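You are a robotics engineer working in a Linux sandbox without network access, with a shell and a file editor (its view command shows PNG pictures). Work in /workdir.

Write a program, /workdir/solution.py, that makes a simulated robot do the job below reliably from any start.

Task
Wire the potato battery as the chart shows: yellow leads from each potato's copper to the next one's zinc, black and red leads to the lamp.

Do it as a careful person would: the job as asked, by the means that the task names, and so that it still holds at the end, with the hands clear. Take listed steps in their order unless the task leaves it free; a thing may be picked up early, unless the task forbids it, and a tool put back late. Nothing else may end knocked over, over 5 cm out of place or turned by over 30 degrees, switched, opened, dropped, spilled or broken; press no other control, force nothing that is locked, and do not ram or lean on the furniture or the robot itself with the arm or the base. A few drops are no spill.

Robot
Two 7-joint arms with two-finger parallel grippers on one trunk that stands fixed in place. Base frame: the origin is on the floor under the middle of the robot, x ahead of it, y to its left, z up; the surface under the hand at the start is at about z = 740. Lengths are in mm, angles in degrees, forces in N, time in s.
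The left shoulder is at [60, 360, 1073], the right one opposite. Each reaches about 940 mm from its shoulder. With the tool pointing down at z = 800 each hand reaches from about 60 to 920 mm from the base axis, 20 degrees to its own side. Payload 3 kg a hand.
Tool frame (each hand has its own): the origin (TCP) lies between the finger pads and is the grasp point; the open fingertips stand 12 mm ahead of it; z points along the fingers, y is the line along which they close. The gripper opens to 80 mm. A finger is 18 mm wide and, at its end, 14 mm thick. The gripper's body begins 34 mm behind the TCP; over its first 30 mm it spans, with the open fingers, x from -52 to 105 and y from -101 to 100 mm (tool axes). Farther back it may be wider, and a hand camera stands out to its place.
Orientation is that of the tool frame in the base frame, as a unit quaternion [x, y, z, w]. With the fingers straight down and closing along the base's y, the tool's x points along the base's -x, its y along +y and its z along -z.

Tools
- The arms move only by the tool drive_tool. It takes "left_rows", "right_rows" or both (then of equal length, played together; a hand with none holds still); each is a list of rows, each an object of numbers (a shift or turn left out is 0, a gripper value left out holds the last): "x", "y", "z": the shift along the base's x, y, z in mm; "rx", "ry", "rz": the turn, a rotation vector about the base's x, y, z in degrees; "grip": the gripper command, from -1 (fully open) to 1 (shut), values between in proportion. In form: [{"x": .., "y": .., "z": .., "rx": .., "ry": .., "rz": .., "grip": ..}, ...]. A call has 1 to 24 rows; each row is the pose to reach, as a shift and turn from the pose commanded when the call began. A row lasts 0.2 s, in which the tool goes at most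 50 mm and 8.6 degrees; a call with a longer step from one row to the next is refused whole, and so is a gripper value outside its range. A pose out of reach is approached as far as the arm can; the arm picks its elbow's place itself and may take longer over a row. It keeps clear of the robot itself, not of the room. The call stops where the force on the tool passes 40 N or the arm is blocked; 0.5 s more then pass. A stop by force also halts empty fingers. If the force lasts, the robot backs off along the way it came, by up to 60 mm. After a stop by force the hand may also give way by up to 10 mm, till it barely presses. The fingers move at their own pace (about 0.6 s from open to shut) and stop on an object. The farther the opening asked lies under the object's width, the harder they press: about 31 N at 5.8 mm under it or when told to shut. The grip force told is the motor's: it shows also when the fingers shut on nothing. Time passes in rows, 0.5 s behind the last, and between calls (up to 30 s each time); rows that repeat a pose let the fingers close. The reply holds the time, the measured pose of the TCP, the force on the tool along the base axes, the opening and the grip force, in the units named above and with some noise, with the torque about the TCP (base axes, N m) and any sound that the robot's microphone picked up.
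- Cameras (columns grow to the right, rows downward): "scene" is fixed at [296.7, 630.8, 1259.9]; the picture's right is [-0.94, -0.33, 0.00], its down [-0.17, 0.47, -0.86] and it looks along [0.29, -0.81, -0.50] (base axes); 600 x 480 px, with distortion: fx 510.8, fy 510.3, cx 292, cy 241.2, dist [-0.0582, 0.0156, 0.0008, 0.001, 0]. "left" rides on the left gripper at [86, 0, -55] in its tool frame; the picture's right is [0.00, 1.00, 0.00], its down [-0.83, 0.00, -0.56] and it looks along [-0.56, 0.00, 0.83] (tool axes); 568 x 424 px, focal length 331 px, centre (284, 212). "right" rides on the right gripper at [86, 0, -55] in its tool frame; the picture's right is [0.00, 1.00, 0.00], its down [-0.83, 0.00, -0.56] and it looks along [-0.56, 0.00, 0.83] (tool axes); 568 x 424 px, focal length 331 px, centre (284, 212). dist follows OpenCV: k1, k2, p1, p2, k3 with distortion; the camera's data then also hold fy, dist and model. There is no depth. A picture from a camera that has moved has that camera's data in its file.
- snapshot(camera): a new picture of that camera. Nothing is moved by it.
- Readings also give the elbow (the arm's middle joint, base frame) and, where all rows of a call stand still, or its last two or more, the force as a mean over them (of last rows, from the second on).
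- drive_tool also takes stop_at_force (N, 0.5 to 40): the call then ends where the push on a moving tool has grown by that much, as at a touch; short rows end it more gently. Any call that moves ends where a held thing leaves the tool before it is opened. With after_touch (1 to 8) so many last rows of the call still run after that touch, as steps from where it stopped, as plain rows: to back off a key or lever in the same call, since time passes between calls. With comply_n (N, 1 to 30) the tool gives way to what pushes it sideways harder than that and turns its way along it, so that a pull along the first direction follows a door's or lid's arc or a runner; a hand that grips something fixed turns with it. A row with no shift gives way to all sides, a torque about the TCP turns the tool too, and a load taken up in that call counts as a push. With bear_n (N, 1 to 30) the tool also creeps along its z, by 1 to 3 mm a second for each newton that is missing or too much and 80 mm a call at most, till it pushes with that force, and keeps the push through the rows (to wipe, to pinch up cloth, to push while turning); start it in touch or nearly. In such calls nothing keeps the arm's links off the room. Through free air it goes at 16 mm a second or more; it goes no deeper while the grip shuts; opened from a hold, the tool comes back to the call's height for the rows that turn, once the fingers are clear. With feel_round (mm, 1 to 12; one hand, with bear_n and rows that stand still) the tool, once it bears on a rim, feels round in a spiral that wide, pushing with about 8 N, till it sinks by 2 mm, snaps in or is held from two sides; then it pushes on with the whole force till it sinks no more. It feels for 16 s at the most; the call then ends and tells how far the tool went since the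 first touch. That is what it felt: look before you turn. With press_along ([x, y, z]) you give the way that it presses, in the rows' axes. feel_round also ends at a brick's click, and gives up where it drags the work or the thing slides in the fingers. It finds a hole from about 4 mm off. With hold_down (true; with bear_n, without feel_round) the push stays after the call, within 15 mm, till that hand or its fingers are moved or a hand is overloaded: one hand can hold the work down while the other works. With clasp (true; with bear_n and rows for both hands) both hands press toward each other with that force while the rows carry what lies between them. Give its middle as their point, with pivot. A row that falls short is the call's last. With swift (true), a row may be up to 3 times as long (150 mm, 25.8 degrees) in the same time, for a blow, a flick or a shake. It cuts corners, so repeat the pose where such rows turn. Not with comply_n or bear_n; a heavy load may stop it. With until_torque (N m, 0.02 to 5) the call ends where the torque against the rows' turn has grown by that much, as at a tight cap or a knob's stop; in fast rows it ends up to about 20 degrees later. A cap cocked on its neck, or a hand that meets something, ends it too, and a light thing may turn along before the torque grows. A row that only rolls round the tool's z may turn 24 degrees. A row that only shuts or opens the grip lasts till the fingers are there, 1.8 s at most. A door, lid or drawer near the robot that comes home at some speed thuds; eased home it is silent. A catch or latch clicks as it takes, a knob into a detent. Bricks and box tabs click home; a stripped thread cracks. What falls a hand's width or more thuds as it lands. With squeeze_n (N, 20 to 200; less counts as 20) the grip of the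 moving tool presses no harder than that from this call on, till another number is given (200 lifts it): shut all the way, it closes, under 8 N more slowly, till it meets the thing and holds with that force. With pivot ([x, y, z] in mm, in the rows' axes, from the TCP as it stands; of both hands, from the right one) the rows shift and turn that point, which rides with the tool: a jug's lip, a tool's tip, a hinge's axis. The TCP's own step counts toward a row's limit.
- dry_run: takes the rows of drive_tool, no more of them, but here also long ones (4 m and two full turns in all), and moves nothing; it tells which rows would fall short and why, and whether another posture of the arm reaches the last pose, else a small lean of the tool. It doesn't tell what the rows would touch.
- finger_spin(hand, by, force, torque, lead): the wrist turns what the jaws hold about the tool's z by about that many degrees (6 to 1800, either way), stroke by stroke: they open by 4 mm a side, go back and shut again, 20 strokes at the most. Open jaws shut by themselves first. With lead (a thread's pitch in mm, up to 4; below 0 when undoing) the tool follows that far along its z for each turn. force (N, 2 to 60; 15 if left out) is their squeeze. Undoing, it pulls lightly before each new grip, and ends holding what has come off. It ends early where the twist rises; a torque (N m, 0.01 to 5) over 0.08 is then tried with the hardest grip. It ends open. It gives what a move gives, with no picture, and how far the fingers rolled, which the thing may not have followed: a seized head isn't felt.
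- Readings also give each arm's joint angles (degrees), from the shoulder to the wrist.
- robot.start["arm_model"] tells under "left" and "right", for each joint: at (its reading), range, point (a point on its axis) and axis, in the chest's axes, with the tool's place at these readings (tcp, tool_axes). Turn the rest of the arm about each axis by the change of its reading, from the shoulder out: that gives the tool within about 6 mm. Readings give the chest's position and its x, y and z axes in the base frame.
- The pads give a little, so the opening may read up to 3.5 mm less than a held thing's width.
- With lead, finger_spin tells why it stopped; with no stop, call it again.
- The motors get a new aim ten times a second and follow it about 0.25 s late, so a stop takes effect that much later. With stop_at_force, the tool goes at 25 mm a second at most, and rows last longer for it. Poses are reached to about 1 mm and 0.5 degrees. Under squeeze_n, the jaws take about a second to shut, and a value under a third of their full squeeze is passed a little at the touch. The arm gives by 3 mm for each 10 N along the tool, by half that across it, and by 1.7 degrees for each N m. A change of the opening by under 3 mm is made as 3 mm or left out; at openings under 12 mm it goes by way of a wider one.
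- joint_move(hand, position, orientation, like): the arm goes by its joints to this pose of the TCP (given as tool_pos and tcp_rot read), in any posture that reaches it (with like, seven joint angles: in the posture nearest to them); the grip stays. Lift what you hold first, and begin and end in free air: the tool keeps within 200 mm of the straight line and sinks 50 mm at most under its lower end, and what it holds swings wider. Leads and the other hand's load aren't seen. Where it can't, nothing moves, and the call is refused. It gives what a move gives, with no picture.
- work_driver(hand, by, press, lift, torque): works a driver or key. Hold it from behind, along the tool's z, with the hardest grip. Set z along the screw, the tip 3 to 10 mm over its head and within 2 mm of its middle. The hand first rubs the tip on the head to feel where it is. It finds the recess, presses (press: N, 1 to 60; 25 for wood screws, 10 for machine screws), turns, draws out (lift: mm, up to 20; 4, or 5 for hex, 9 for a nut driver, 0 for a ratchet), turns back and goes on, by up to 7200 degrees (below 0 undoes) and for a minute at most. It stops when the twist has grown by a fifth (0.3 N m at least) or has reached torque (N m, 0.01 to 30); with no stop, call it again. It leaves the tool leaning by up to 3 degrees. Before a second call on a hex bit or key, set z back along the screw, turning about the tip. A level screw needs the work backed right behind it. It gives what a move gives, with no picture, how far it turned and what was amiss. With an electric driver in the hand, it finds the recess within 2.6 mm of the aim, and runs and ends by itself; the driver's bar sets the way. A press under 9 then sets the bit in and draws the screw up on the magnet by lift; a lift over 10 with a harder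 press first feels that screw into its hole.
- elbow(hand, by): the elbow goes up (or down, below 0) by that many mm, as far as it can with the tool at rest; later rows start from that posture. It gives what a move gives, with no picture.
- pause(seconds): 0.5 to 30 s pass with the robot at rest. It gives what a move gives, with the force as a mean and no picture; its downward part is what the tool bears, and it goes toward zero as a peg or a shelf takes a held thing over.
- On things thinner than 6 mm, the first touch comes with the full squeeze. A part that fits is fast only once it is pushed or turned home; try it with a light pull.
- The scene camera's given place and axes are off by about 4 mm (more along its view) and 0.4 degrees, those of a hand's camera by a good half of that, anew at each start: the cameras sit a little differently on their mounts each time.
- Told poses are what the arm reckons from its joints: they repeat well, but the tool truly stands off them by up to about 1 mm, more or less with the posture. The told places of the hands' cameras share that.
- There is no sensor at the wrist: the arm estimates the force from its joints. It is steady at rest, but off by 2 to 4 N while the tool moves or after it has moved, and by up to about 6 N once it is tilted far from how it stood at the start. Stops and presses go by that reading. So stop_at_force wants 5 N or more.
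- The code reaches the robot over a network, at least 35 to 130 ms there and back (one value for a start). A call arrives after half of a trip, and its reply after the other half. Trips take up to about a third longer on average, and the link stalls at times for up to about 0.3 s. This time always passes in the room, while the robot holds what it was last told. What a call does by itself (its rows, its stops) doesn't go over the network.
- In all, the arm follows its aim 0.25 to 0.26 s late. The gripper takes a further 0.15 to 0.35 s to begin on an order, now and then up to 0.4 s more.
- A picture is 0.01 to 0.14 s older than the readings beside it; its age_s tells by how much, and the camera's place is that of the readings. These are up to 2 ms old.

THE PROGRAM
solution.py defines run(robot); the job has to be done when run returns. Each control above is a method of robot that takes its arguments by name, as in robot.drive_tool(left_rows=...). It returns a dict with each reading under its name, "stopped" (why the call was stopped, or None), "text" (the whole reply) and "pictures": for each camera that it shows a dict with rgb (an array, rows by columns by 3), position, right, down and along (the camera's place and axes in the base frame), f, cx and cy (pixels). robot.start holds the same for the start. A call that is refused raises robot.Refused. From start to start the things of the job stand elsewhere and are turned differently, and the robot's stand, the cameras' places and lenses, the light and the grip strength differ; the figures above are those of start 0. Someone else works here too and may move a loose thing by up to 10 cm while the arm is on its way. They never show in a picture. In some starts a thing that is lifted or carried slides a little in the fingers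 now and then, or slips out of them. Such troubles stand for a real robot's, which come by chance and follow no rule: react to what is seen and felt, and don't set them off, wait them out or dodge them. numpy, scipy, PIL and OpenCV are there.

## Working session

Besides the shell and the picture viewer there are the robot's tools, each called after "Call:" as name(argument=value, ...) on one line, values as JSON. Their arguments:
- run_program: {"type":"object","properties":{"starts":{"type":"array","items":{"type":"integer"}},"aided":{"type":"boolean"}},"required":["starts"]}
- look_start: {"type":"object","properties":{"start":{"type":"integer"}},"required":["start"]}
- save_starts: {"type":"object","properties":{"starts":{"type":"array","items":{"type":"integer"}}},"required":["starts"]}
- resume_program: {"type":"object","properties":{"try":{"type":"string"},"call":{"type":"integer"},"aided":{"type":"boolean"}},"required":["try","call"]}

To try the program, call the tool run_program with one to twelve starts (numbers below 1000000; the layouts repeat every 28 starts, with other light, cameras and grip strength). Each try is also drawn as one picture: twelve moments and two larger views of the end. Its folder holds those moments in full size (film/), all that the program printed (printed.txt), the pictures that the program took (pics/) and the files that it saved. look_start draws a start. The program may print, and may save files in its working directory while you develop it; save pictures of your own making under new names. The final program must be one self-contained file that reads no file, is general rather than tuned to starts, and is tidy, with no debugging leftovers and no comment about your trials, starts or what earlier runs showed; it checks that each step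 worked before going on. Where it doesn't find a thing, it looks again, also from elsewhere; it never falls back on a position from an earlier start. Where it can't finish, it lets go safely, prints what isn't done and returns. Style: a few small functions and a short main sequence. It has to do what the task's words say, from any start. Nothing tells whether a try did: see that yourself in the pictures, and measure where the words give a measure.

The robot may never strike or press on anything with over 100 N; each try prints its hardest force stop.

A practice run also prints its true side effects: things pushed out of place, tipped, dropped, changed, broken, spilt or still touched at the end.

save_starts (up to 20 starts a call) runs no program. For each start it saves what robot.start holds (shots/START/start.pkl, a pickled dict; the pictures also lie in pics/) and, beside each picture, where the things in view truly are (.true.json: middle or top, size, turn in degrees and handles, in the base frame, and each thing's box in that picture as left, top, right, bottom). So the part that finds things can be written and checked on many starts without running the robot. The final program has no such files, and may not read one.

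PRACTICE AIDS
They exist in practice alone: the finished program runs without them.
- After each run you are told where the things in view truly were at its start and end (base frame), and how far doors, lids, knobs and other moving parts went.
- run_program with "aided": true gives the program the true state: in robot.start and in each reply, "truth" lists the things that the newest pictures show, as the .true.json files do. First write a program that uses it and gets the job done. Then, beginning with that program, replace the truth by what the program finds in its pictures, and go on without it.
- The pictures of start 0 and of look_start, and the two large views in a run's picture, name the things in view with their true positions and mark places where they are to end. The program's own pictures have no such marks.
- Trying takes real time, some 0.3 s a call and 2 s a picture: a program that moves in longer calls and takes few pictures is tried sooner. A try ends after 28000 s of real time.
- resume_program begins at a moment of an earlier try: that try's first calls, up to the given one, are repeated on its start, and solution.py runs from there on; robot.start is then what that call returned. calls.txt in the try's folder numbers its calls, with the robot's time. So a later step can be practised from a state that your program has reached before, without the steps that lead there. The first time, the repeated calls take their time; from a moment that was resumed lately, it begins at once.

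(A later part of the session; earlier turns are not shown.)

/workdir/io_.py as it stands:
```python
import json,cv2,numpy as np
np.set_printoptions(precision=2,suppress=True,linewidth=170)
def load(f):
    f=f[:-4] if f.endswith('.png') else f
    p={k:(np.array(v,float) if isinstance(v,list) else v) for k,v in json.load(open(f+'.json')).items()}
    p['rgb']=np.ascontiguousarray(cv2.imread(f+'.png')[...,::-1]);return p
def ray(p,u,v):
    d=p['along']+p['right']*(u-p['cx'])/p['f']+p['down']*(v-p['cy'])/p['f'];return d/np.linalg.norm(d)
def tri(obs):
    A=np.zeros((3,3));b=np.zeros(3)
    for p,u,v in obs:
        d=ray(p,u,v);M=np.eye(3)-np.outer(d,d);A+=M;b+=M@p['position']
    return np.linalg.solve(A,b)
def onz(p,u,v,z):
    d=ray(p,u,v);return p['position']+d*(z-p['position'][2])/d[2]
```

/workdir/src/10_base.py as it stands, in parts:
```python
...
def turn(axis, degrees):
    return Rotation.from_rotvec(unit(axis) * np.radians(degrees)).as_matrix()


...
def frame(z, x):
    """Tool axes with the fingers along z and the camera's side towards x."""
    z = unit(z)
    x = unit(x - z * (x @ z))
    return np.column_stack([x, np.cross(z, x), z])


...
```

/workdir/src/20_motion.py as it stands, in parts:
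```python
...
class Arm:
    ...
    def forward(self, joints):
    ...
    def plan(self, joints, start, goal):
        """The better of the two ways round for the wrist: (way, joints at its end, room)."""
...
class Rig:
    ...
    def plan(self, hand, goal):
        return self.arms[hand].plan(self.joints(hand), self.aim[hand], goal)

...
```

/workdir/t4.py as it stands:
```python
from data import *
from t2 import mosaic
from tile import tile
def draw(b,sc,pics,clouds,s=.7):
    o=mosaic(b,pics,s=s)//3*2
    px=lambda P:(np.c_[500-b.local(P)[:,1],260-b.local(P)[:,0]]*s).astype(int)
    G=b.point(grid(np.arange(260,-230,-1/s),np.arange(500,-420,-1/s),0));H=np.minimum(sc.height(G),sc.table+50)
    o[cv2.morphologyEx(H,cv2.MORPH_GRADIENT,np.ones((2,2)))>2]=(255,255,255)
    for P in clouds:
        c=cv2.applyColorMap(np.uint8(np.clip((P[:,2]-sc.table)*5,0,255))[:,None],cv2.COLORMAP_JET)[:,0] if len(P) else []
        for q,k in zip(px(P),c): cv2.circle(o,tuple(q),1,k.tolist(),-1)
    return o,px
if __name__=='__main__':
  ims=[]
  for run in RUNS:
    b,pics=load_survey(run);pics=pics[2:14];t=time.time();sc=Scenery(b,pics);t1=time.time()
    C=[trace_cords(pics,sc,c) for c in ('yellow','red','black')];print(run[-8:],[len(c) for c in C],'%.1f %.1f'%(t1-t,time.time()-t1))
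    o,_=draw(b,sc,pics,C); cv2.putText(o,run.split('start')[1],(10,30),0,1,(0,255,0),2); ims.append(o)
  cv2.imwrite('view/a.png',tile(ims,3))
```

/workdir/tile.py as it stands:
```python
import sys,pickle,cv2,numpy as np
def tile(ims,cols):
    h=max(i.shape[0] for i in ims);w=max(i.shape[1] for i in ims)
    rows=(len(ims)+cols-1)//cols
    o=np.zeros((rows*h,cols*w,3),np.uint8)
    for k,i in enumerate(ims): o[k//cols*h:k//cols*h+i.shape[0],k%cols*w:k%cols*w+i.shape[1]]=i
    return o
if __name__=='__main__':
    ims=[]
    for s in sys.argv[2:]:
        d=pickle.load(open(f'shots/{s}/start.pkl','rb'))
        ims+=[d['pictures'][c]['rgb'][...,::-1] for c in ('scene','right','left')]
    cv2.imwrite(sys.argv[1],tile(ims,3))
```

```bash
cd /workdir && cat src/50_plugs.py src/60_layout.py src/70_grasp.py devlib.py
```

```text
# ---------------------------------------------------------------- plugs

@functools.lru_cache(maxsize=32)
def plug_map(picture, kind):
    """From 0 to 1: how much each pixel has the colour of such a plug's body."""
    def near(warm, yellow, warm_spread, yellow_spread):
        return np.exp(-(((picture.warm - warm) / warm_spread) ** 2 + ((picture.yellow - yellow) / yellow_spread) ** 2) ** 2 / 2)

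    if kind == "copper":
        return near(0.58, 0.62, 0.22, 0.3) * np.clip((picture.light - 3.5) / 0.4, 0, 1)
    if kind == "red":
        return near(1.0, 0.05, 0.42, 0.22)
    if kind == "black":
        return near(0, 0, 0.15, 0.15) * np.clip((4.55 - picture.light) / 0.35, 0, 1)
    return near(0, 0, 0.09, 0.09) * np.clip((picture.light - 3.9) / 0.3, 0, 1)


class Plug:
    """A plug as seen: the middle of its body, its axis (towards the tip) and how well it fits the pictures."""

    def __init__(self, kind, middle, axis, score=0.0):
        self.kind, self.middle, self.axis, self.score, self.colour = kind, middle, axis, score, None

    def at(self, along):
        return self.middle + np.multiply.outer(along, self.axis)


def outline_of_body():
    """Points round the body's outline: along its axis (-1 to 1), across it, and on its end faces' rims."""
    rim = np.radians([15, 35, 55, 125, 145, 165])
    sides = [(along, across, 0) for along in np.linspace(-0.8, 0.8, 5) for across in (-1, 1)]
    return np.array(sides + [(end, np.cos(a), end * np.sin(a)) for end in (-1, 1) for a in rim])


OUTLINE = outline_of_body()


def plug_fit(picture, colour, middles, axes, blur):
    """How well each pose explains one picture, and how much of it the picture shows."""
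    view = middles - picture.eye
    gap = blur * np.linalg.norm(view[0]) / picture.f
    across = unit(np.cross(axes, view))
    rim = np.cross(across, axes) * -np.sign((axes * view).sum(1))[:, None]
    basis = np.stack([axes, across, rim], 1)

    def pixels(local):
        return picture.project(middles[:, None] + np.asarray(local, float) @ basis)

    def contrast(a, b):
        return np.tanh(np.linalg.norm(sample(picture.log, a) - sample(picture.log, b), axis=-1) / 0.5)

    size = np.array([BODY / 2, RADIUS, RADIUS])
    inner, outer, core = pixels(OUTLINE * (size - gap)), pixels(OUTLINE * (size + gap)), pixels(OUTLINE * size * 0.55)
    pin, left, right = (pixels([(BODY / 2 + along, off, 0) for along in (6, 9, 12, 15)]) for off in (0, -5, 5))
    sleeve = pixels([(-BODY / 2 - along, off, 0) for along in (2, 5) for off in (-1.5, 1.5)])
    edge = contrast(inner, outer) + sample(colour, inner) - 0.7 * sample(colour, outer) + 0.5 * sample(colour, core)
    ends = 0.3 * np.minimum(contrast(pin, left), contrast(pin, right)).mean(1) + 0.15 * sample(colour, sleeve).mean(1)
    shown = sample(picture.clear, outer)
    return ((edge * shown).mean(1) + ends * shown.mean(1)) / 2.5, shown.mean(1)


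def fit_plug(pictures, kind, middle, axis, spread, lean):
    """Searches round a guess, by ever narrower draws, for the pose that explains the pictures best."""
    colours = [plug_map(picture, kind) for picture in pictures]
    draw = np.random.default_rng(0).normal

    def scores(poses, blur):
        fits = np.array([plug_fit(p, c, poses[:, :3], poses[:, 3:], blur) for p, c in zip(pictures, colours)])
        return fits[:, 0].sum(0) / np.maximum(fits[:, 1].sum(0), 0.7 * len(pictures))

    poses = np.r_[middle, axis] + draw(size=(900, 6)) * np.repeat([spread, lean], 3)
    for blur in np.geomspace(np.clip(spread, 1.5, 3.5), 1.2, 9):
        poses[:, 3:] = unit(poses[:, 3:])
        poses = np.r_[poses, poses[:30] * [1, 1, 1, -1, -1, -1]]
        score = scores(poses, blur)
        best = poses[np.argsort(-score)[:30]]
        alike = best * np.where(best[:, 3:] @ best[0, 3:] < 0, -1, 1)[:, None] ** [0, 0, 0, 1, 1, 1]
        scatter = np.linalg.cholesky(np.cov(alike.T) + np.diag(np.repeat([0.1, 0.005], 3) ** 2))
        poses = np.r_[best, best[np.minimum(np.abs(draw(size=250) * 10), 29).astype(int)] + 0.7 * draw(size=(250, 6)) @ scatter.T]
    return Plug(kind, best[0, :3], best[0, 3:], score.max())


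def blob_map(picture, kind, distance):
    """Peaks at 1 in the middle of patches that have a plug's colour and are at least as wide."""
    colour, size = plug_map(picture, kind), 3.5 * picture.f / distance
    return (cv2.GaussianBlur(colour, (0, 0), size) - cv2.GaussianBlur(colour, (0, 0), 4 * size)) * 1.6 * picture.clear


# ---------------------------------------------------------------- what lies on the table

def survey(rig, middle):
    """Overlapping pictures of the whole table, taken by both hands."""
    pictures = []
    for row, (x, lean) in enumerate(((-200, 20), (-110, 15), (-20, 28))):
        for column in range(4)[::(-1) ** row]:
            goals = {}
            for hand, first in (("left", 455), ("right", 25)):
                eye = middle + [x, first - 135 * min(column, 3 - (hand == "left")) - 45 * (row % 2), 275]
                goals[hand] = rig.within_reach(hand, viewpoint(eye, eye + turn(Y, -lean) @ -Z, -X))
            rig.move(goals)
            pictures += [rig.look(hand) for hand in HANDS if column < 3 or hand == "right"]
    return pictures


def directions(points):
    """Each cord point's direction, and whether the cord runs evenly on both sides of it."""
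    along, even = np.zeros((len(points), 3)), np.zeros(len(points), bool)
    for i, group in enumerate(cKDTree(points).query_ball_point(points, 11.0)):
        middle = points[group].mean(0)
        spread, axes = np.linalg.eigh((points[group] - middle).T @ (points[group] - middle))
        along[i] = axes[:, 2]
        even[i] = spread[2] > 0.88 * (spread.sum() + 1) and np.linalg.norm(points[i] - middle) < 2.5
    return along, even


class Layout:
    """The cords and plugs that a survey shows."""

    def __init__(self, pictures, scenery):
        self.pictures, self.scenery, self.plugs = pictures, scenery, []
        self.cords = {colour: trace_cords(pictures, scenery, colour) for colour in COLOURS}
        for kind in ("copper", "red", "black"):
            self.find_coloured(kind)
        self.find_standing()

    def try_plug(self, kind, middle, axis, spread, lean, least):
        views = [p for p in self.pictures if self.scenery.shows(p, middle)]
        if len(views) > 1 and all(np.linalg.norm(middle - plug.middle) > 12 for plug in self.plugs):
            views.sort(key=lambda p: np.linalg.norm(p.eye - middle))
            plug = fit_plug(views[:6], kind, middle, axis, spread, lean)
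            if plug.score > least and all(np.linalg.norm(plug.middle - other.middle) > 10 for other in self.plugs):
                self.name_cord(plug, views[:6])
                self.plugs.append(plug)

    def find_coloured(self, kind):
        maps = [blob_map(picture, kind, 330) for picture in self.pictures]
        peaks = [np.argwhere((image >= cv2.dilate(image, np.ones((11, 11)))) & (image > 0.55))[:, ::-1] for image in maps]
        points, scores = sweep(self.pictures, maps, peaks, self.scenery, np.arange(5.0, 75, 2), 0)
        tried = []
        for point in points[np.argsort(-scores)][:np.sum(scores > 0.45)]:
            if len(tried) < 14 and all(np.linalg.norm(point - other) > 8 for other in tried):
                tried.append(point)
                self.try_plug(kind, point, np.zeros(3), 2.0, 1.0, 0.87 if kind == "black" else 0.8)

    def find_standing(self):
        for hole in self.scenery.rack_holes:
            for kind in ("zinc", "copper", "red", "black"):
                points = hole + [(x, y, 12) for x in (-3, 3) for y in (-3, 3)]
                if share(self.pictures, lambda p: plug_map(p, kind), points).mean() > 0.5:
                    self.try_plug(kind, hole + BODY / 2 * Z, -Z, 1.0, 0.03, 0.55)

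    def name_cord(self, plug, views):
        """Turns a plug so that its cord is behind it, and notes the cord's colour."""
        def evidence(colour, end):
            points = plug.at(end * np.array([22.0, 25.0, 28.0]))
            return np.mean([p.lookup(cv2.dilate(cord_map(p, colour), np.ones((3, 3))), points) for p in views])

        colours = ["yellow", LAMP_LEAD[plug.kind]] if plug.kind in LAMP_LEAD else [plug.kind]
        plug.colour, end = max(itertools.product(colours, (-1, 1)), key=lambda option: evidence(*option))
        if len(colours) > 1 and evidence(plug.colour, end) < 0.2:
            plug.colour = None
        plug.axis = -end * plug.axis

    def busyness(self, points):
        """How much the pictures vary round each point; bare surfaces are even."""
        seen = np.array([np.where(self.scenery.shows(p, points), p.lookup(edge_map(p), points), np.inf) for p in self.pictures])
        return np.minimum(np.sort(seen, 0)[1], 1.0)


@functools.lru_cache(maxsize=32)
def edge_map(picture):
    smooth = cv2.GaussianBlur(picture.log, (0, 0), 1.0)
    return cv2.morphologyEx(smooth, cv2.MORPH_GRADIENT, np.ones((5, 5))).max(2)


# ---------------------------------------------------------------- choosing a grasp

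def box_points(xs, ys, zs):
    return np.array(list(itertools.product(xs, ys, zs)), float)


HOUSING = np.r_[box_points((-19, 0, 19), np.linspace(-97, 97, 17), [-34]), box_points((-24, 24), (-100, 0, 100), [-100]),
                box_points((-50, -36), (-16, 0, 16), (-50, -85)), box_points((70, 86, 103), (-13, 0, 13), [-44]),
                box_points((35, 52), [0], [-65]), box_points((-44, 44), (-30, 30), (-110, -200))]


def finger_points(opening):
    half = np.r_[box_points((-9, 0, 9), opening / 2 + np.array([0, 7, 14]), [12]), box_points((-9, 9), [opening / 2 + 14], [-8]),
                 box_points((-9, 9), [opening / 2 + 21], [-17]), box_points((-9, 9), [opening / 2 + 27], [-27])]
    return np.r_[half, half * [1, -1, 1], box_points((-9, 9), [0], [12])]


class Grasp:
    """A way to take a lead: by a plug, or else by its cord at the target point."""

    def __init__(self, target, plug, position, R, opening, cost):
        self.target, self.plug, self.position, self.R, self.opening, self.cost = target, plug, position, R, opening, cost


class GraspFinder:
    """Tries hand poses round the plugs and cords of a layout against the scenery."""
    TILTS = [(turn(Y, pitch) @ turn(X, lean), 0.4 * abs(pitch) + 0.7 * abs(lean))
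             for pitch in (0, -8, 8, -20, 20) for lean in (0, -4, 4, -10, 10, -20, 20)]

    def __init__(self, layout, seated):
        self.layout, self.scenery, self.seated = layout, layout.scenery, np.reshape(seated, (-1, 3))
        heights = self.scenery.with_posts(list(self.seated + (BODY + 22) * Z) + [plug.middle + 8 * Z for plug in layout.plugs if plug.axis[2] < -0.8])
        self.tight, self.wide = (cv2.dilate(heights, cv2.getStructuringElement(cv2.MORPH_ELLIPSE, (size, size))) for size in (3, 7))
        self.bare = cv2.dilate(self.scenery.heights, np.ones((2, 2)))
        self.loose = [plug for plug in layout.plugs if all(np.linalg.norm(plug.at(BODY / 2) - hole) > 12 for hole in self.seated)]

    def poses(self, target, along, plug):
        """The best free pose for each way of turning the hand round a target."""
        standing = abs(along[2]) > 0.8
        heading = np.degrees(np.arctan2(along[1], along[0]))
        for skew in (range(-75, 91, 15) if standing else (0, -25, 25, -45, 45)):
            off = 0 if standing else np.radians(abs(skew))
            opening = 18 * np.tan(off) + (13 if plug else 3) / np.cos(off) + (8 if plug else 10)
            tilts = self.TILTS[:1] if standing else self.TILTS
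            depths = [7] if standing else (3, 6.3, 8) if plug else (6, 8.5, 10.6)
            for side in (0, 180):
                level = frame(-Z, turn(Z, heading + skew + side) @ X)
                Rs = np.array([level @ M for M, _ in tilts for _ in depths])
                places = target - Rs[:, :, 2] * np.tile(depths, len(tilts))[:, None]
                fingers = self.clearance(places, Rs, finger_points(opening), self.bare if standing else self.tight)
                housing = self.clearance(places, Rs, HOUSING, self.wide)
                costs = np.array([cost + 1.5 * rank for _, cost in tilts for rank in range(len(depths))]) + 35 * off
                costs = np.where((fingers > -0.4) & (housing > 1), costs + 2 * np.maximum(6 - housing, 0), np.inf)
                best = costs.argmin()
                if np.isfinite(costs[best]):
                    yield Grasp(target, plug, places[best], Rs[best], opening, costs[best])

    def clearance(self, places, Rs, points, heights):
        points = places[:, None] + points @ Rs.transpose(0, 2, 1)
        return (points[..., 2] - self.scenery.height(points, heights)).min(1)

    def resting(self, point, radius):
        """The point, set onto the surface where it is nearly on it."""
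        floor = self.scenery.height(point) + radius
        return np.r_[point[:2], floor if point[2] < floor + 1.5 else point[2]]

    def plug_grasps(self, colour):
        for plug in self.loose:
            if plug.colour == colour:
                for grasp in self.poses(self.resting(plug.middle, RADIUS), plug.axis, plug):
                    grasp.cost -= 150 * (plug.axis[2] < -0.8)
                    yield grasp

    def cord_grasps(self, colour):
        points = self.layout.cords[colour]
        along, even = directions(points)
        to_end = cord_distance(points, [plug.at(-24) for plug in self.loose if plug.colour == colour])
        to_wired = cord_distance(points, self.seated + (BODY + SLEEVE + 6) * Z)
        usable = np.flatnonzero(even & (np.abs(along[:, 2]) < 0.7) & (to_wired > 200))
        for i in usable[np.unique(points[usable] // 8, axis=0, return_index=True)[1]]:
            target = self.resting(points[i], 1.5)
            from_end = min(to_end[i], abs(CORD - to_end[i])) if np.isfinite(to_end[i]) else 90
            for grasp in self.poses(target, along[i], None):
                grasp.cost += 30 + 0.7 * max(from_end - 50, 0) + 10 * (target[2] < self.scenery.height(target) + 3)
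                yield grasp

    def crowding(self, grasp):
        """What else would come between or under the fingers."""
        def count(points, reach):
            x, y, z = np.abs((points - grasp.position) @ grasp.R - [0, 0, -20]).T
            return np.sum((x < 11) & (y < grasp.opening / 2 + reach) & (z < 34))

        cords = np.concatenate(list(self.layout.cords.values()))
        own = np.linalg.norm(cords - grasp.target, axis=1) < (8 if grasp.plug else 0)
        if not grasp.plug:
            own = cord_distance(cords, [grasp.target], 4.5) < 20
        plugs = np.reshape([plug.at(np.arange(-18.0, 31, 4)) for plug in self.loose if plug is not grasp.plug], (-1, 3))
        soles = grasp.position + box_points((-6, 0, 6), np.outer((-1, 1), grasp.opening / 2 + np.array([4, 11])).ravel(), [10]) @ grasp.R.T
        busy = np.clip(self.layout.busyness(soles) / 0.2 - 1, 0, 1).mean()
        return 70 * (count(cords[~own], 0) > 1) + 25 * (count(cords[~own], 14) > 1) + 300 * (count(plugs, 19) > 0) + 50 * busy

    def urgency(self, target):
        """Leads near the potatoes get harder to take as the plugs go in, so they come first."""
        x, y, _ = self.scenery.board.local(target)
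        return 0 if abs(y) > 235 or x > 190 else 70 if x > 60 else 50 if x > -110 else 15

    def grasps(self, colour, failures):
        """The grasps for a lead of one colour, best first; places where one failed come late."""
        found = list(self.plug_grasps(colour)) + list(self.cord_grasps(colour))
        for grasp in found:
            grasp.cost += sum(90 * (np.linalg.norm(grasp.target - place) < 15) for place in failures) - self.urgency(grasp.target)
        found = sorted(found, key=lambda grasp: grasp.cost)[:400]
        for grasp in found:
            grasp.cost += self.crowding(grasp)
        return sorted(found, key=lambda grasp: grasp.cost)


def cord_distance(points, ends, reach=7.0):
    """Each point's distance along the cords from the nearest of the ends."""
    gaps, nearest = cKDTree(points).query(np.reshape(ends, (-1, 3)))
    if not np.any(gaps < 14):
        return np.full(len(points), np.inf)
    return csgraph.dijkstra(links(points, reach), indices=nearest[gaps < 14], min_only=True)
import glob,pickle,sys,time
for _f in sorted(glob.glob('/workdir/src/*.py')): exec(compile(open(_f).read(),_f,'exec'))
np.set_printoptions(precision=2,suppress=True,linewidth=170)
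class _R:
    def __init__(s,r,start): s.__dict__['r']=r; s.__dict__['start']=start
    def __getattr__(s,k): return getattr(s.r,k)
def resumed(robot):
    S=pickle.load(open('/workdir/shots/0/start.pkl','rb'))
    rig=Rig(_R(robot,S)); rig.wait(.5); rig.aim={h:rig.pose(h) for h in HANDS}; return rig
def rep(rig,h,tag=''):
    o=rig.state; print(tag,h,'t',o['t'],(o['stopped'] or '')[:40],o[h+'_tool_pos'],'F',o[h+'_contact_force'],'w',o[h+'_grip_width'],[l[:150] for l in o['text'].split('\n') if 'sound' in l or 'felt' in l or 'heard' in l or 'short' in l])
def truth(rig,cam,name='plug'):
    return [t for t in rig.robot.snapshot(camera=cam).get('truth',[]) if name in t['name']]
```

View /workdir/start0/pics/000_scene.png

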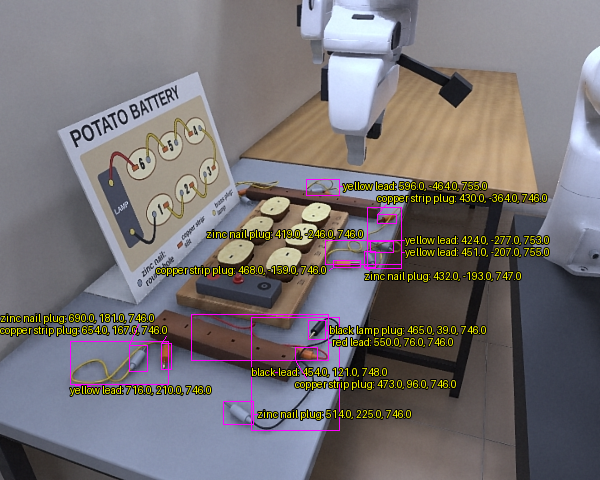

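```bash
cd /workdir && cat solution.py; echo ------; ls runs; ls runs/009_start0 runs/009_start0/pics; cat runs/009_start0/printed.txt | head -60; cat t6.py data.py tl.py; ls runs/009_start0/*.py
```

```text
import sys; sys.path.insert(0,'/workdir')
from devlib import *
def tr(rig,h):
    t=min(truth(rig,h,'copper'),key=lambda t:np.linalg.norm(np.array(t['centre'])-[460,-145,800])); print('  T',t['centre'],np.array(t['centre'])-rig.pose(h)[0],t['yaw'],t['tilt']); return t
def run(robot):
    rig=resumed(robot); h='left'; R=frame(-Z,Y)
    H=np.array([505.5-45,-222.8+78,787.3])
    tip=np.array([0,0,42.7]); p=H+[-.5,0,0]-R@tip
    rig.move({h:(p+5*Z,R)})
    rig.drive({h:[(p-k*Z,R) for k in (-2,0,2,4,6,9,12,15,15)]}); rep(rig,h,'a'); tr(rig,h)
    for k in range(8):
        f=rig.force(h); a=rig.aim[h][0]+[.15*f[0],.15*f[1],-2]; rig.drive({h:[(a,R)]*2}); rep(rig,h,'b %s'%(a-p).round(1))
        if 'snap' in rig.state['text']: break
    tr(rig,h)
    rig.move({h:(rig.pose(h)[0],R)}); rep(rig,h,'relax'); rig.move({h:(p+12*Z,R)},3); rep(rig,h,'out'); t=tr(rig,h)
    p=p+Z*(rig.pose(h)[0][2]-t['centre'][2]-17.2)
    rig.drive({h:[(p-k*Z,R) for k in (-6,-2,0,2,4,6,9,12,15,15)]}); rep(rig,h,'a'); t=tr(rig,h)
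    rig.move({h:(rig.pose(h)[0],R)}); rig.grip(h,22); top=np.r_[p[:2],t['centre'][2]+18.5+12+2]
    rig.move({h:(top,R)}); rig.grip(h,8); rep(rig,h,'sleeve'); rig.look(h)
    for k in range(8):
        a=rig.aim[h][0]-2.5*Z; rig.drive({h:[(a,R)]*2}); rep(rig,h,'c %s'%(a-top).round(1))
        if 'snap' in rig.state['text']: break
    tr(rig,h); rig.move({h:(top,R)}); rig.grip(h,30); tr(rig,h)
------
002_start1
004_start0
005_start0
006_start0
007_start0
008_start0
009_start0
010_start0
010_start5
011_start1
011_start12
011_start14
011_start18
011_start20
011_start26
011_start4
011_start6
011_start7
011_start9
012_start20
013_start20
014_start20
015_start20
016_start20
runs/009_start0:
calls.txt
film
film.png
pics
printed.txt
solution.py

runs/009_start0/pics:
000_left.json
000_left.png
000_right.json
000_right.png
000_scene.json
000_scene.png
010_right.json
010_right.png
012_right.json
012_right.png
015_right.json
015_right.png
016_right.json
016_right.png
018_right.json
018_right.png
020_right.json
020_right.png
021_left.json
021_left.png
030_left.json
030_left.png
031_scene.json
031_scene.png
036_left.json
036_left.png
037_right.json
037_right.png
039_left.json
039_left.png
040_right.json
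040_right.png
042_left.json
042_left.png
044_left.json
044_left.png
045_right.json
045_right.png
047_left.json
047_left.png
049_right.json
049_right.png
051_left.json
051_left.png
053_left.json
053_left.png
054_right.json
054_right.png
go e=0.7 a=0.2 left t 2.4 None [514.4, 225.6, 803.4] F [-1.2, 0.3, 0.8] w 30.0 0.1 q [17.4, 19.0, -0.8, 141.6, 1.0, 19.6, -3.2] []
go e=0.6 a=0.2 left t 3.7 None [514.3, 225.3, 753.1] F [-1.5, -0.4, 2.0] w 30.0 0.1 q [17.3, 27.4, -0.6, 139.4, 1.1, 13.2, -3.1] []
go e=0.6 a=0.3 left t 4.9 None [514.2, 225.4, 753.1] F [-1.5, -0.4, 2.0] w 11.8 30.3 q [17.3, 27.4, -0.6, 139.4, 1.1, 13.2, -3.1] []
go e=0.6 a=0.3 left t 7.8 None [519.9, 200.3, 1099.5] F [-0.4, 0.4, -1.3] w 12.0 31.3 q [18.4, -11.6, 0.7, 127.3, 0.1, 64.4, 0.2] []
go e=0.5 a=0.3 left t 10.7 None [540.0, -30.5, 1310.1] F [-1.2, 0.2, 0.2] w 12.0 30.7 q [29.9, 18.5, 12.9, 58.3, -4.2, 103.8, 41.1] []
jm right t 15.2 None [509.8, -230.0, 980.3] F [-1.2, -3.3, -2.8] w 79.9 0.0 q [-1.3, 15.1, -9.6, 136.8, 81.9, 97.1, -152.6] []
{'name': 'black lamp plug', 'centre': [499.0, -36.0, 975.0], 'size': [13.0, 13.0, 51.0], 'yaw': 161.0, 'tilt': 20, 'foot_top_z': [948.0, 1002.0]}
go e=1.0 a=0.1 right t 19.7 None [499.1, -126.9, 968.8] F [-2.1, -1.2, -2.3] w 40.1 0.0 q [5.8, 14.7, -2.1, 139.5, 93.7, 88.7, -154.4] []
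go e=0.5 a=0.1 right t 20.7 None [499.1, -76.5, 968.5] F [-1.2, -4.5, -1.8] w 40.1 0.1 q [9.3, 15.5, 1.6, 138.2, 99.5, 84.8, -154.3] []
{'name': 'black lamp plug', 'centre': [499.0, -36.0, 975.0], 'size': [13.0, 13.0, 51.0], 'yaw': 161.0, 'tilt': 20, 'foot_top_z': [948.0, 1002.0]}
go e=0.2 a=0.2 right t 22.3 None [499.1, -38.2, 968.4] F [-0.5, -4.1, -4.5] w 40.1 0.0 q [11.9, 16.5, 4.2, 136.5, 103.8, 81.7, -154.4] []
go e=0.2 a=0.2 right t 23.5 None [499.1, -38.2, 968.4] F [-0.4, -4.0, -4.7] w 11.8 31.1 q [11.9, 16.5, 4.2, 136.5, 103.8, 81.7, -154.4] []
go e=0.6 a=0.2 left t 25.6 None [519.6, 170.1, 1129.5] F [-1.4, 0.1, -0.5] w 12.0 31.1 q [18.0, -10.8, 4.2, 122.0, 0.8, 68.9, 21.6] []
go e=0.9 a=0.4 right t 27.5 None [520.4, -50.8, 1150.1] F [0.0, -2.4, -4.6] w 11.8 31.0 q [15.0, -9.7, 9.6, 124.8, 46.7, 55.7, -89.3] []
go e=0.6 a=0.2 left t 28.8 None [520.2, 170.2, 1050.5] F [-0.9, -1.4, 0.6] w 12.0 30.8 q [17.8, -7.0, 4.5, 129.9, 0.6, 57.2, 21.8] []
go e=0.4 a=0.4 right t 30.2 None [520.0, -49.7, 1279.7] F [0.1, -0.3, -5.0] w 12.0 30.6 q [14.0, -12.0, 8.4, 109.9, 40.8, 69.8, -77.8] []
go e=0.4 a=0.3 left t 31.7 None [520.3, 169.9, 1049.8] F [-0.2, -1.5, -0.4] w 59.8 0.0 q [17.8, -7.1, 4.6, 130.1, 0.3, 56.9, 22.2] []
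go e=0.6 a=0.2 left t 34.5 None [520.1, 220.6, 1150.0] F [-0.7, -0.4, -0.5] w 59.8 0.0 q [18.9, -14.3, -1.9, 122.6, -0.4, 71.6, 17.1] []
jm left t 37.2 None [520.2, 53.0, 1363.6] F [-0.1, -1.7, -0.2] w 59.8 0.2 q [-21.4, -14.8, 34.1, 100.9, 57.4, 82.0, 99.1] []
go e=0.5 a=0.4 left t 38.4 None [520.3, 53.2, 1363.6] F [-0.1, -1.6, -0.3] w 35.8 0.1 q [-21.3, -14.8, 34.1, 101.0, 57.4, 81.9, 99.0] []
go e=0.6 a=0.4 left t 39.4 None [519.6, -0.4, 1318.9] F [0.3, -1.0, 3.1] w 35.8 0.1 q [-18.6, -12.6, 39.6, 105.0, 57.4, 72.0, 99.0] []
go e=0.4 a=0.4 left t 40.7 None [520.1, -19.9, 1302.2] F [1.2, -1.2, 2.3] w 35.8 0.1 q [-17.6, -10.9, 41.8, 105.9, 57.0, 68.1, 99.1] []
go e=0.6 a=0.4 left t 41.9 None [519.7, -31.4, 1293.5] F [0.3, -0.4, 1.8] w 35.8 0.0 q [-17.0, -9.9, 43.0, 106.2, 56.7, 65.9, 99.4] []
go e=0.5 a=0.3 left t 43.4 None [519.8, -31.5, 1293.4] F [0.6, -0.4, 1.7] w 12.0 30.7 q [-17.0, -9.9, 43.0, 106.2, 56.7, 65.8, 99.3] []
 right t 43.4 None [520.0, -49.8, 1279.8] F [-0.1, -0.7, -2.5] w 12.0 30.5 q [14.0, -12.0, 8.3, 109.9, 41.0, 69.8, -77.9] []
go e=0.3 a=0.3 right t 44.4 None [520.0, -49.8, 1279.8] F [0.0, -0.9, -2.2] w 40.1 0.0 q [14.0, -12.0, 8.3, 109.9, 41.0, 69.8, -77.9] []
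go e=0.6 a=0.3 right t 45.6 None [520.2, -116.2, 1328.5] F [0.0, -1.7, -1.4] w 40.1 0.0 q [11.2, -14.5, 2.9, 105.2, 39.7, 80.4, -79.4] []
from t4 import *
def show(b,sc,pics,L,seated=(),s=.7,colours=COLOURS):
    F=GraspFinder(L,seated); o,px=draw(b,sc,pics,[],s);o=o//2*3
    for p in L.plugs: q=px(p.at([-13,31]));cv2.arrowedLine(o,tuple(q[0]),tuple(q[1]),{None:(255,0,255),'yellow':(0,255,0),'red':(255,255,0),'black':(255,0,0)}[p.colour],1,tipLength=.2)
    for c in colours:
        t=time.time();G=F.grasps(c,[]);used=[];print('  ',c,len(G),'%.1fs'%(time.time()-t),end='')
        for g in G:
            if all(np.linalg.norm(g.target-u)>25 for u in used) and g.cost<150:
                used.append(g.target);q=px(g.position+np.array([[0,-g.opening/2-14,0],[0,g.opening/2+14,0]])@g.R.T)
                cv2.line(o,tuple(q[0]),tuple(q[1]),(255,255,255),1);cv2.putText(o,'%.0f'%g.cost,tuple(q[0]),0,.33,(0,255,255) if len(used)>1 else (0,0,255),1)
    return o
if __name__=='__main__':
  ims=[]
  for run in RUNS:
    b,pics=load_survey(run);pics=pics[2:14];sc=Scenery(b,pics);t=time.time()
    L=Layout(pics,sc);print('\n',run[-8:],'%.1fs'%(time.time()-t),end='');ims.append(show(b,sc,pics,L))
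  cv2.imwrite('view/a.png',tile(ims,3))
from devlib import *
from io_ import load
import os
def load_survey(run):
    f=run+'/cal.pkl'
    pics=[Picture(load(f),'left' if 'left' in f else 'right',80,np.zeros(6),USUAL_TINT) for f in sorted(glob.glob(run+'/pics/*.png')) if '000_' not in f and 'scene' not in f]
    if not os.path.exists(f):
        b,c=calibrate(pics,rough_board(pics[:2])); pickle.dump((b.middle,rotvec(b.R)[2],c),open(f,'wb'))
    m,y,c=pickle.load(open(f,'rb')); b=Board(m,y)
    for p in pics: p.correct(c[p.hand])
    for h in HANDS:
        t=tint_of([p for p in pics if p.hand==h],b)
        for p in pics:
            if p.hand==h: p.balance(t)
    return b,pics
def rgb(p): return np.ascontiguousarray((np.exp(p.raw)-10).clip(0,255)[...,::-1].astype('u1'))
RUNS=sorted(glob.glob('/workdir/runs/01[01]_start*'),key=lambda r:int(r.split('start')[1]))
import sys,cv2
from tile import tile
out,cols,scale=sys.argv[1],int(sys.argv[2]),float(sys.argv[3])
ims=[]
for f in sys.argv[4:]:
    i=cv2.resize(cv2.imread(f),None,fx=scale,fy=scale,interpolation=cv2.INTER_CUBIC if scale>1 else cv2.INTER_AREA)
    cv2.putText(i,f.split('/')[-1][:-4],(4,16),0,.5,(0,255,0),1);ims.append(i)
cv2.imwrite(out,tile(ims,cols))
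runs/009_start0/solution.py
```

```bash
cd /workdir && cat runs/009_start0/solution.py; python3 tl.py view/a.png 4 0.7 $(ls runs/009_start0/pics/*.png | grep -v 000_)
```

```text
import sys; sys.path.insert(0,'/workdir')
from dev import *
Z=np.array([0,0,1.]);Y=np.array([0,1.,0])
def run(robot):
    D=Dev(robot)
    c=np.array([514,225,753.5]); d=np.array([np.sin(np.radians(71)),-np.cos(np.radians(71)),0])
    R=frame([0,0,-1],-d)
    D.go('left',c+[0,0,50],R,grip=30)
    D.go('left',c,step=15)
    D.grip('left',0)
    D.go('left',[520,200,1100],step=30)
    D.go('left',[540,-30,1310],DOWN,step=30)
    D.jk('right',[510,-230,980],frame(Y,-Z)); D.wait(2)
    T=D.find('right','black lamp plug'); sh=np.array(T['centre'])-Z*6.5
    D.go('right',sh-Y*90,grip=40); D.snap('right')
    D.go('right',sh-Y*40); D.snap('right'); T=D.find('right','black lamp plug'); sh=np.array(T['centre'])-Z*6.5
    D.go('right',sh-Y*2); D.snap('right')
    D.grip('right',0); D.snap('right'); D.snap('left')
    # swap heights
    t=np.radians(50); zs=Y*np.cos(t)-Z*np.sin(t); d=-Z*np.cos(t)-Y*np.sin(t)
    H=np.array([520,-50,1280.])
    D.go('left',[520,170,1130])
    D.go('right',[520,-50,1150],frame(zs,d))
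    D.go('left',[520,170,1050])
    D.go('right',H)
    D.grip('left',60); D.wait(1); D.snap('left'); D.snap('scene')
    D.go('left',[520,220,1150])
    g=H+zs*2-d*22.5
    D.jk('left',g-d*110,frame(d,-zs)); D.grip('left',36); D.snap('left'); D.snap('right')
    D.go('left',g-d*40); D.snap('left');D.snap('right')
    D.go('left',g-d*15,step=10); D.snap('left')
    D.go('left',g,step=5); D.snap('left'); D.snap('right')
    D.grip('left',0); D.snap('left'); D.rep('right'); D.snap('right')
    D.grip('right',40); D.snap('left')
    D.go('right',H-zs*80+d*20); D.snap('left'); D.snap('right')
```

View /workdir/view/a.png

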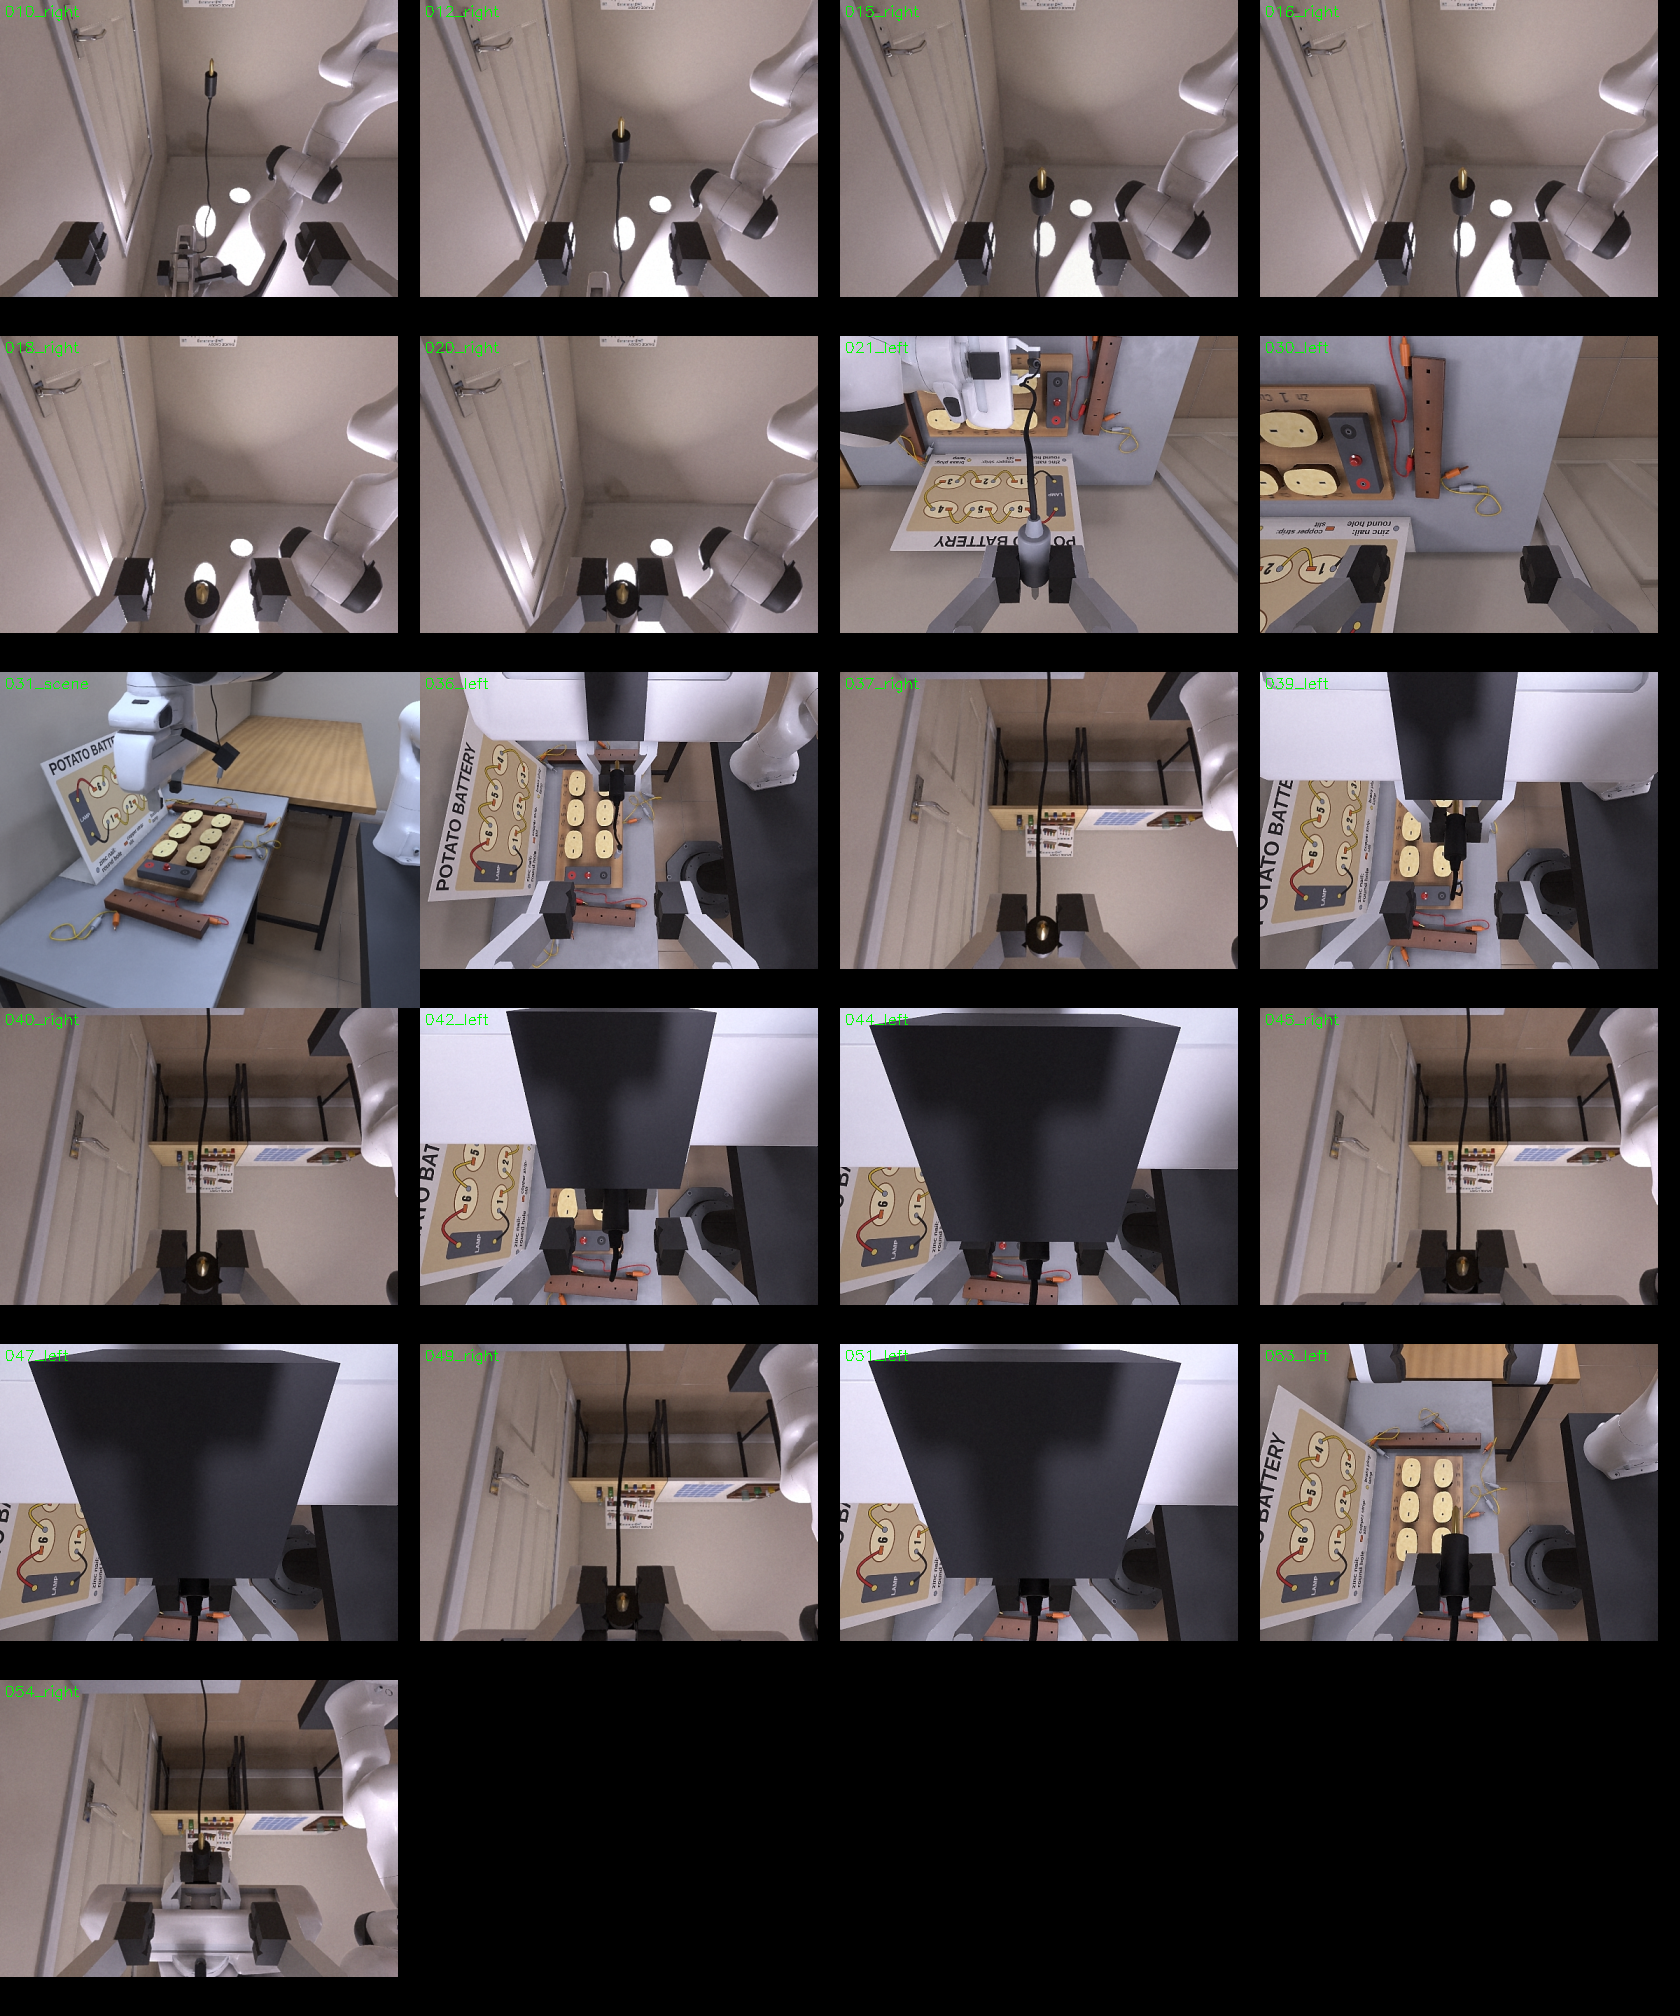

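```bash
cd /workdir && cat > t8.py <<'E'
from devlib import *
S=pickle.load(open('/workdir/shots/0/start.pkl','rb'))
for h in HANDS:
    A=Arm(S,h); s=SIDE[h]; print(h,np.degrees(A.range).round().tolist())
    q0=np.radians(S[h+'_joint angles']); p0=A.forward(q0)[:2]
    park=(np.array([450,420*s,1100.]),frame(-Z,-X))
    _,q1,r=A.plan(q0,p0,park); print('park',np.degrees(q1).round(),r)
    for W in ([470,-40,980],[600,-40,980]):
      for az in (30,45,60,75,90,105):
        z=turn(Z,-s*az)@X
        out=[]
        q=q1;p=park
        for back in (200,100,0):
            g=(np.array(W)-back*z,frame(z,-Z)); w,q,r=A.plan(q,p,g); p=g; out.append(round(r))
        print(W,az,out,np.degrees(q).round())
E
python3 t8.py
```

```text
left [[-164.0, 164.0], [-99.0, 99.0], [-164.0, 164.0], [6.0, 174.0], [-164.0, 164.0], [-33.0, 179.0], [-209.0, 119.0]]
park [ 13. -30. -20. 142. -11.  67.   0.] 27.75393962238134
[470, -40, 980] 30 [-459, -133, -145] [-54. -95. 106. 149.  19. -33.  86.]
[470, -40, 980] 45 [-98, 4, -1] [ 130.  -90. -102.  143.  164.   49.  100.]
[470, -40, 980] 60 [-133, -101, -118] [ 141.  -99. -104.  149.  -16.  -33.  -92.]
[470, -40, 980] 75 [5, -44, -49] [ 132.  -99.  -98.  148.    7.  -26. -114.]
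[470, -40, 980] 90 [23, 29, 29] [ 135.  -59. -101.  134.   89.   29. -164.]
[470, -40, 980] 105 [40, 45, 45] [  53.   24.  -31.  128.  105.   95. -147.]
[600, -40, 980] 30 [-375, -382, -162] [-39.  78.  77. 127. 164.  57. 110.]
[600, -40, 980] 45 [-102, 4, 1] [137. -89. -99. 120. 163.  33. 106.]
[600, -40, 980] 60 [-25, -15, 0] [ 143.  -97. -102.  128.  -20.  -33.  -81.]
[600, -40, 980] 75 [24, 32, 23] [ 141.  -70. -101.  115.   96.   18. -172.]
[600, -40, 980] 90 [41, 53, 47] [  48.   33.  -30.  114.  117.   89. -141.]
[600, -40, 980] 105 [57, 60, 62] [  33.   37.  -16.  103.  100.   94. -138.]
right [[-164.0, 164.0], [-99.0, 99.0], [-164.0, 164.0], [6.0, 174.0], [-164.0, 164.0], [-33.0, 179.0], [-209.0, 119.0]]
park [ -5. -28.  -3. 143.  -2.  66.  -7.] 31.308269049208384
[470, -40, 980] 30 [-463, -676, -660] [164.  97. 164. 174. 164. -13. 119.]
[470, -40, 980] 45 [-237, 5, 3] [ 114.  -89. -102.  149.  161.   40.  102.]
[470, -40, 980] 60 [-62, -114, -60] [ 124.  -99. -107.  158.  -15.  -33.  -96.]
[470, -40, 980] 75 [11, 16, 23] [ 127.  -25. -106.  147.  116.   57. -170.]
[470, -40, 980] 90 [27, 29, 30] [  41.   13.  -25.  142.  108.   87. -153.]
[470, -40, 980] 105 [42, 44, 41] [  23.   18.   -9.  133.   91.   93. -150.]
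[600, -40, 980] 30 [-121, 1, -10] [ 125.  -90. -101.  133.  164.   49.  100.]
[600, -40, 980] 45 [-68, -114, -116] [ 136.  -99. -102.  138.  -16.  -33.  -89.]
[600, -40, 980] 60 [14, 26, 27] [ 137.  -41. -114.  128.  126.   42. -180.]
[600, -40, 980] 75 [27, 38, 42] [  41.   23.  -26.  128.  122.   81. -148.]
[600, -40, 980] 90 [43, 53, 54] [  22.   27.  -10.  119.  103.   86. -145.]
[600, -40, 980] 105 [58, 62, 65] [  11.   33.    0.  107.   87.   92. -141.]
```

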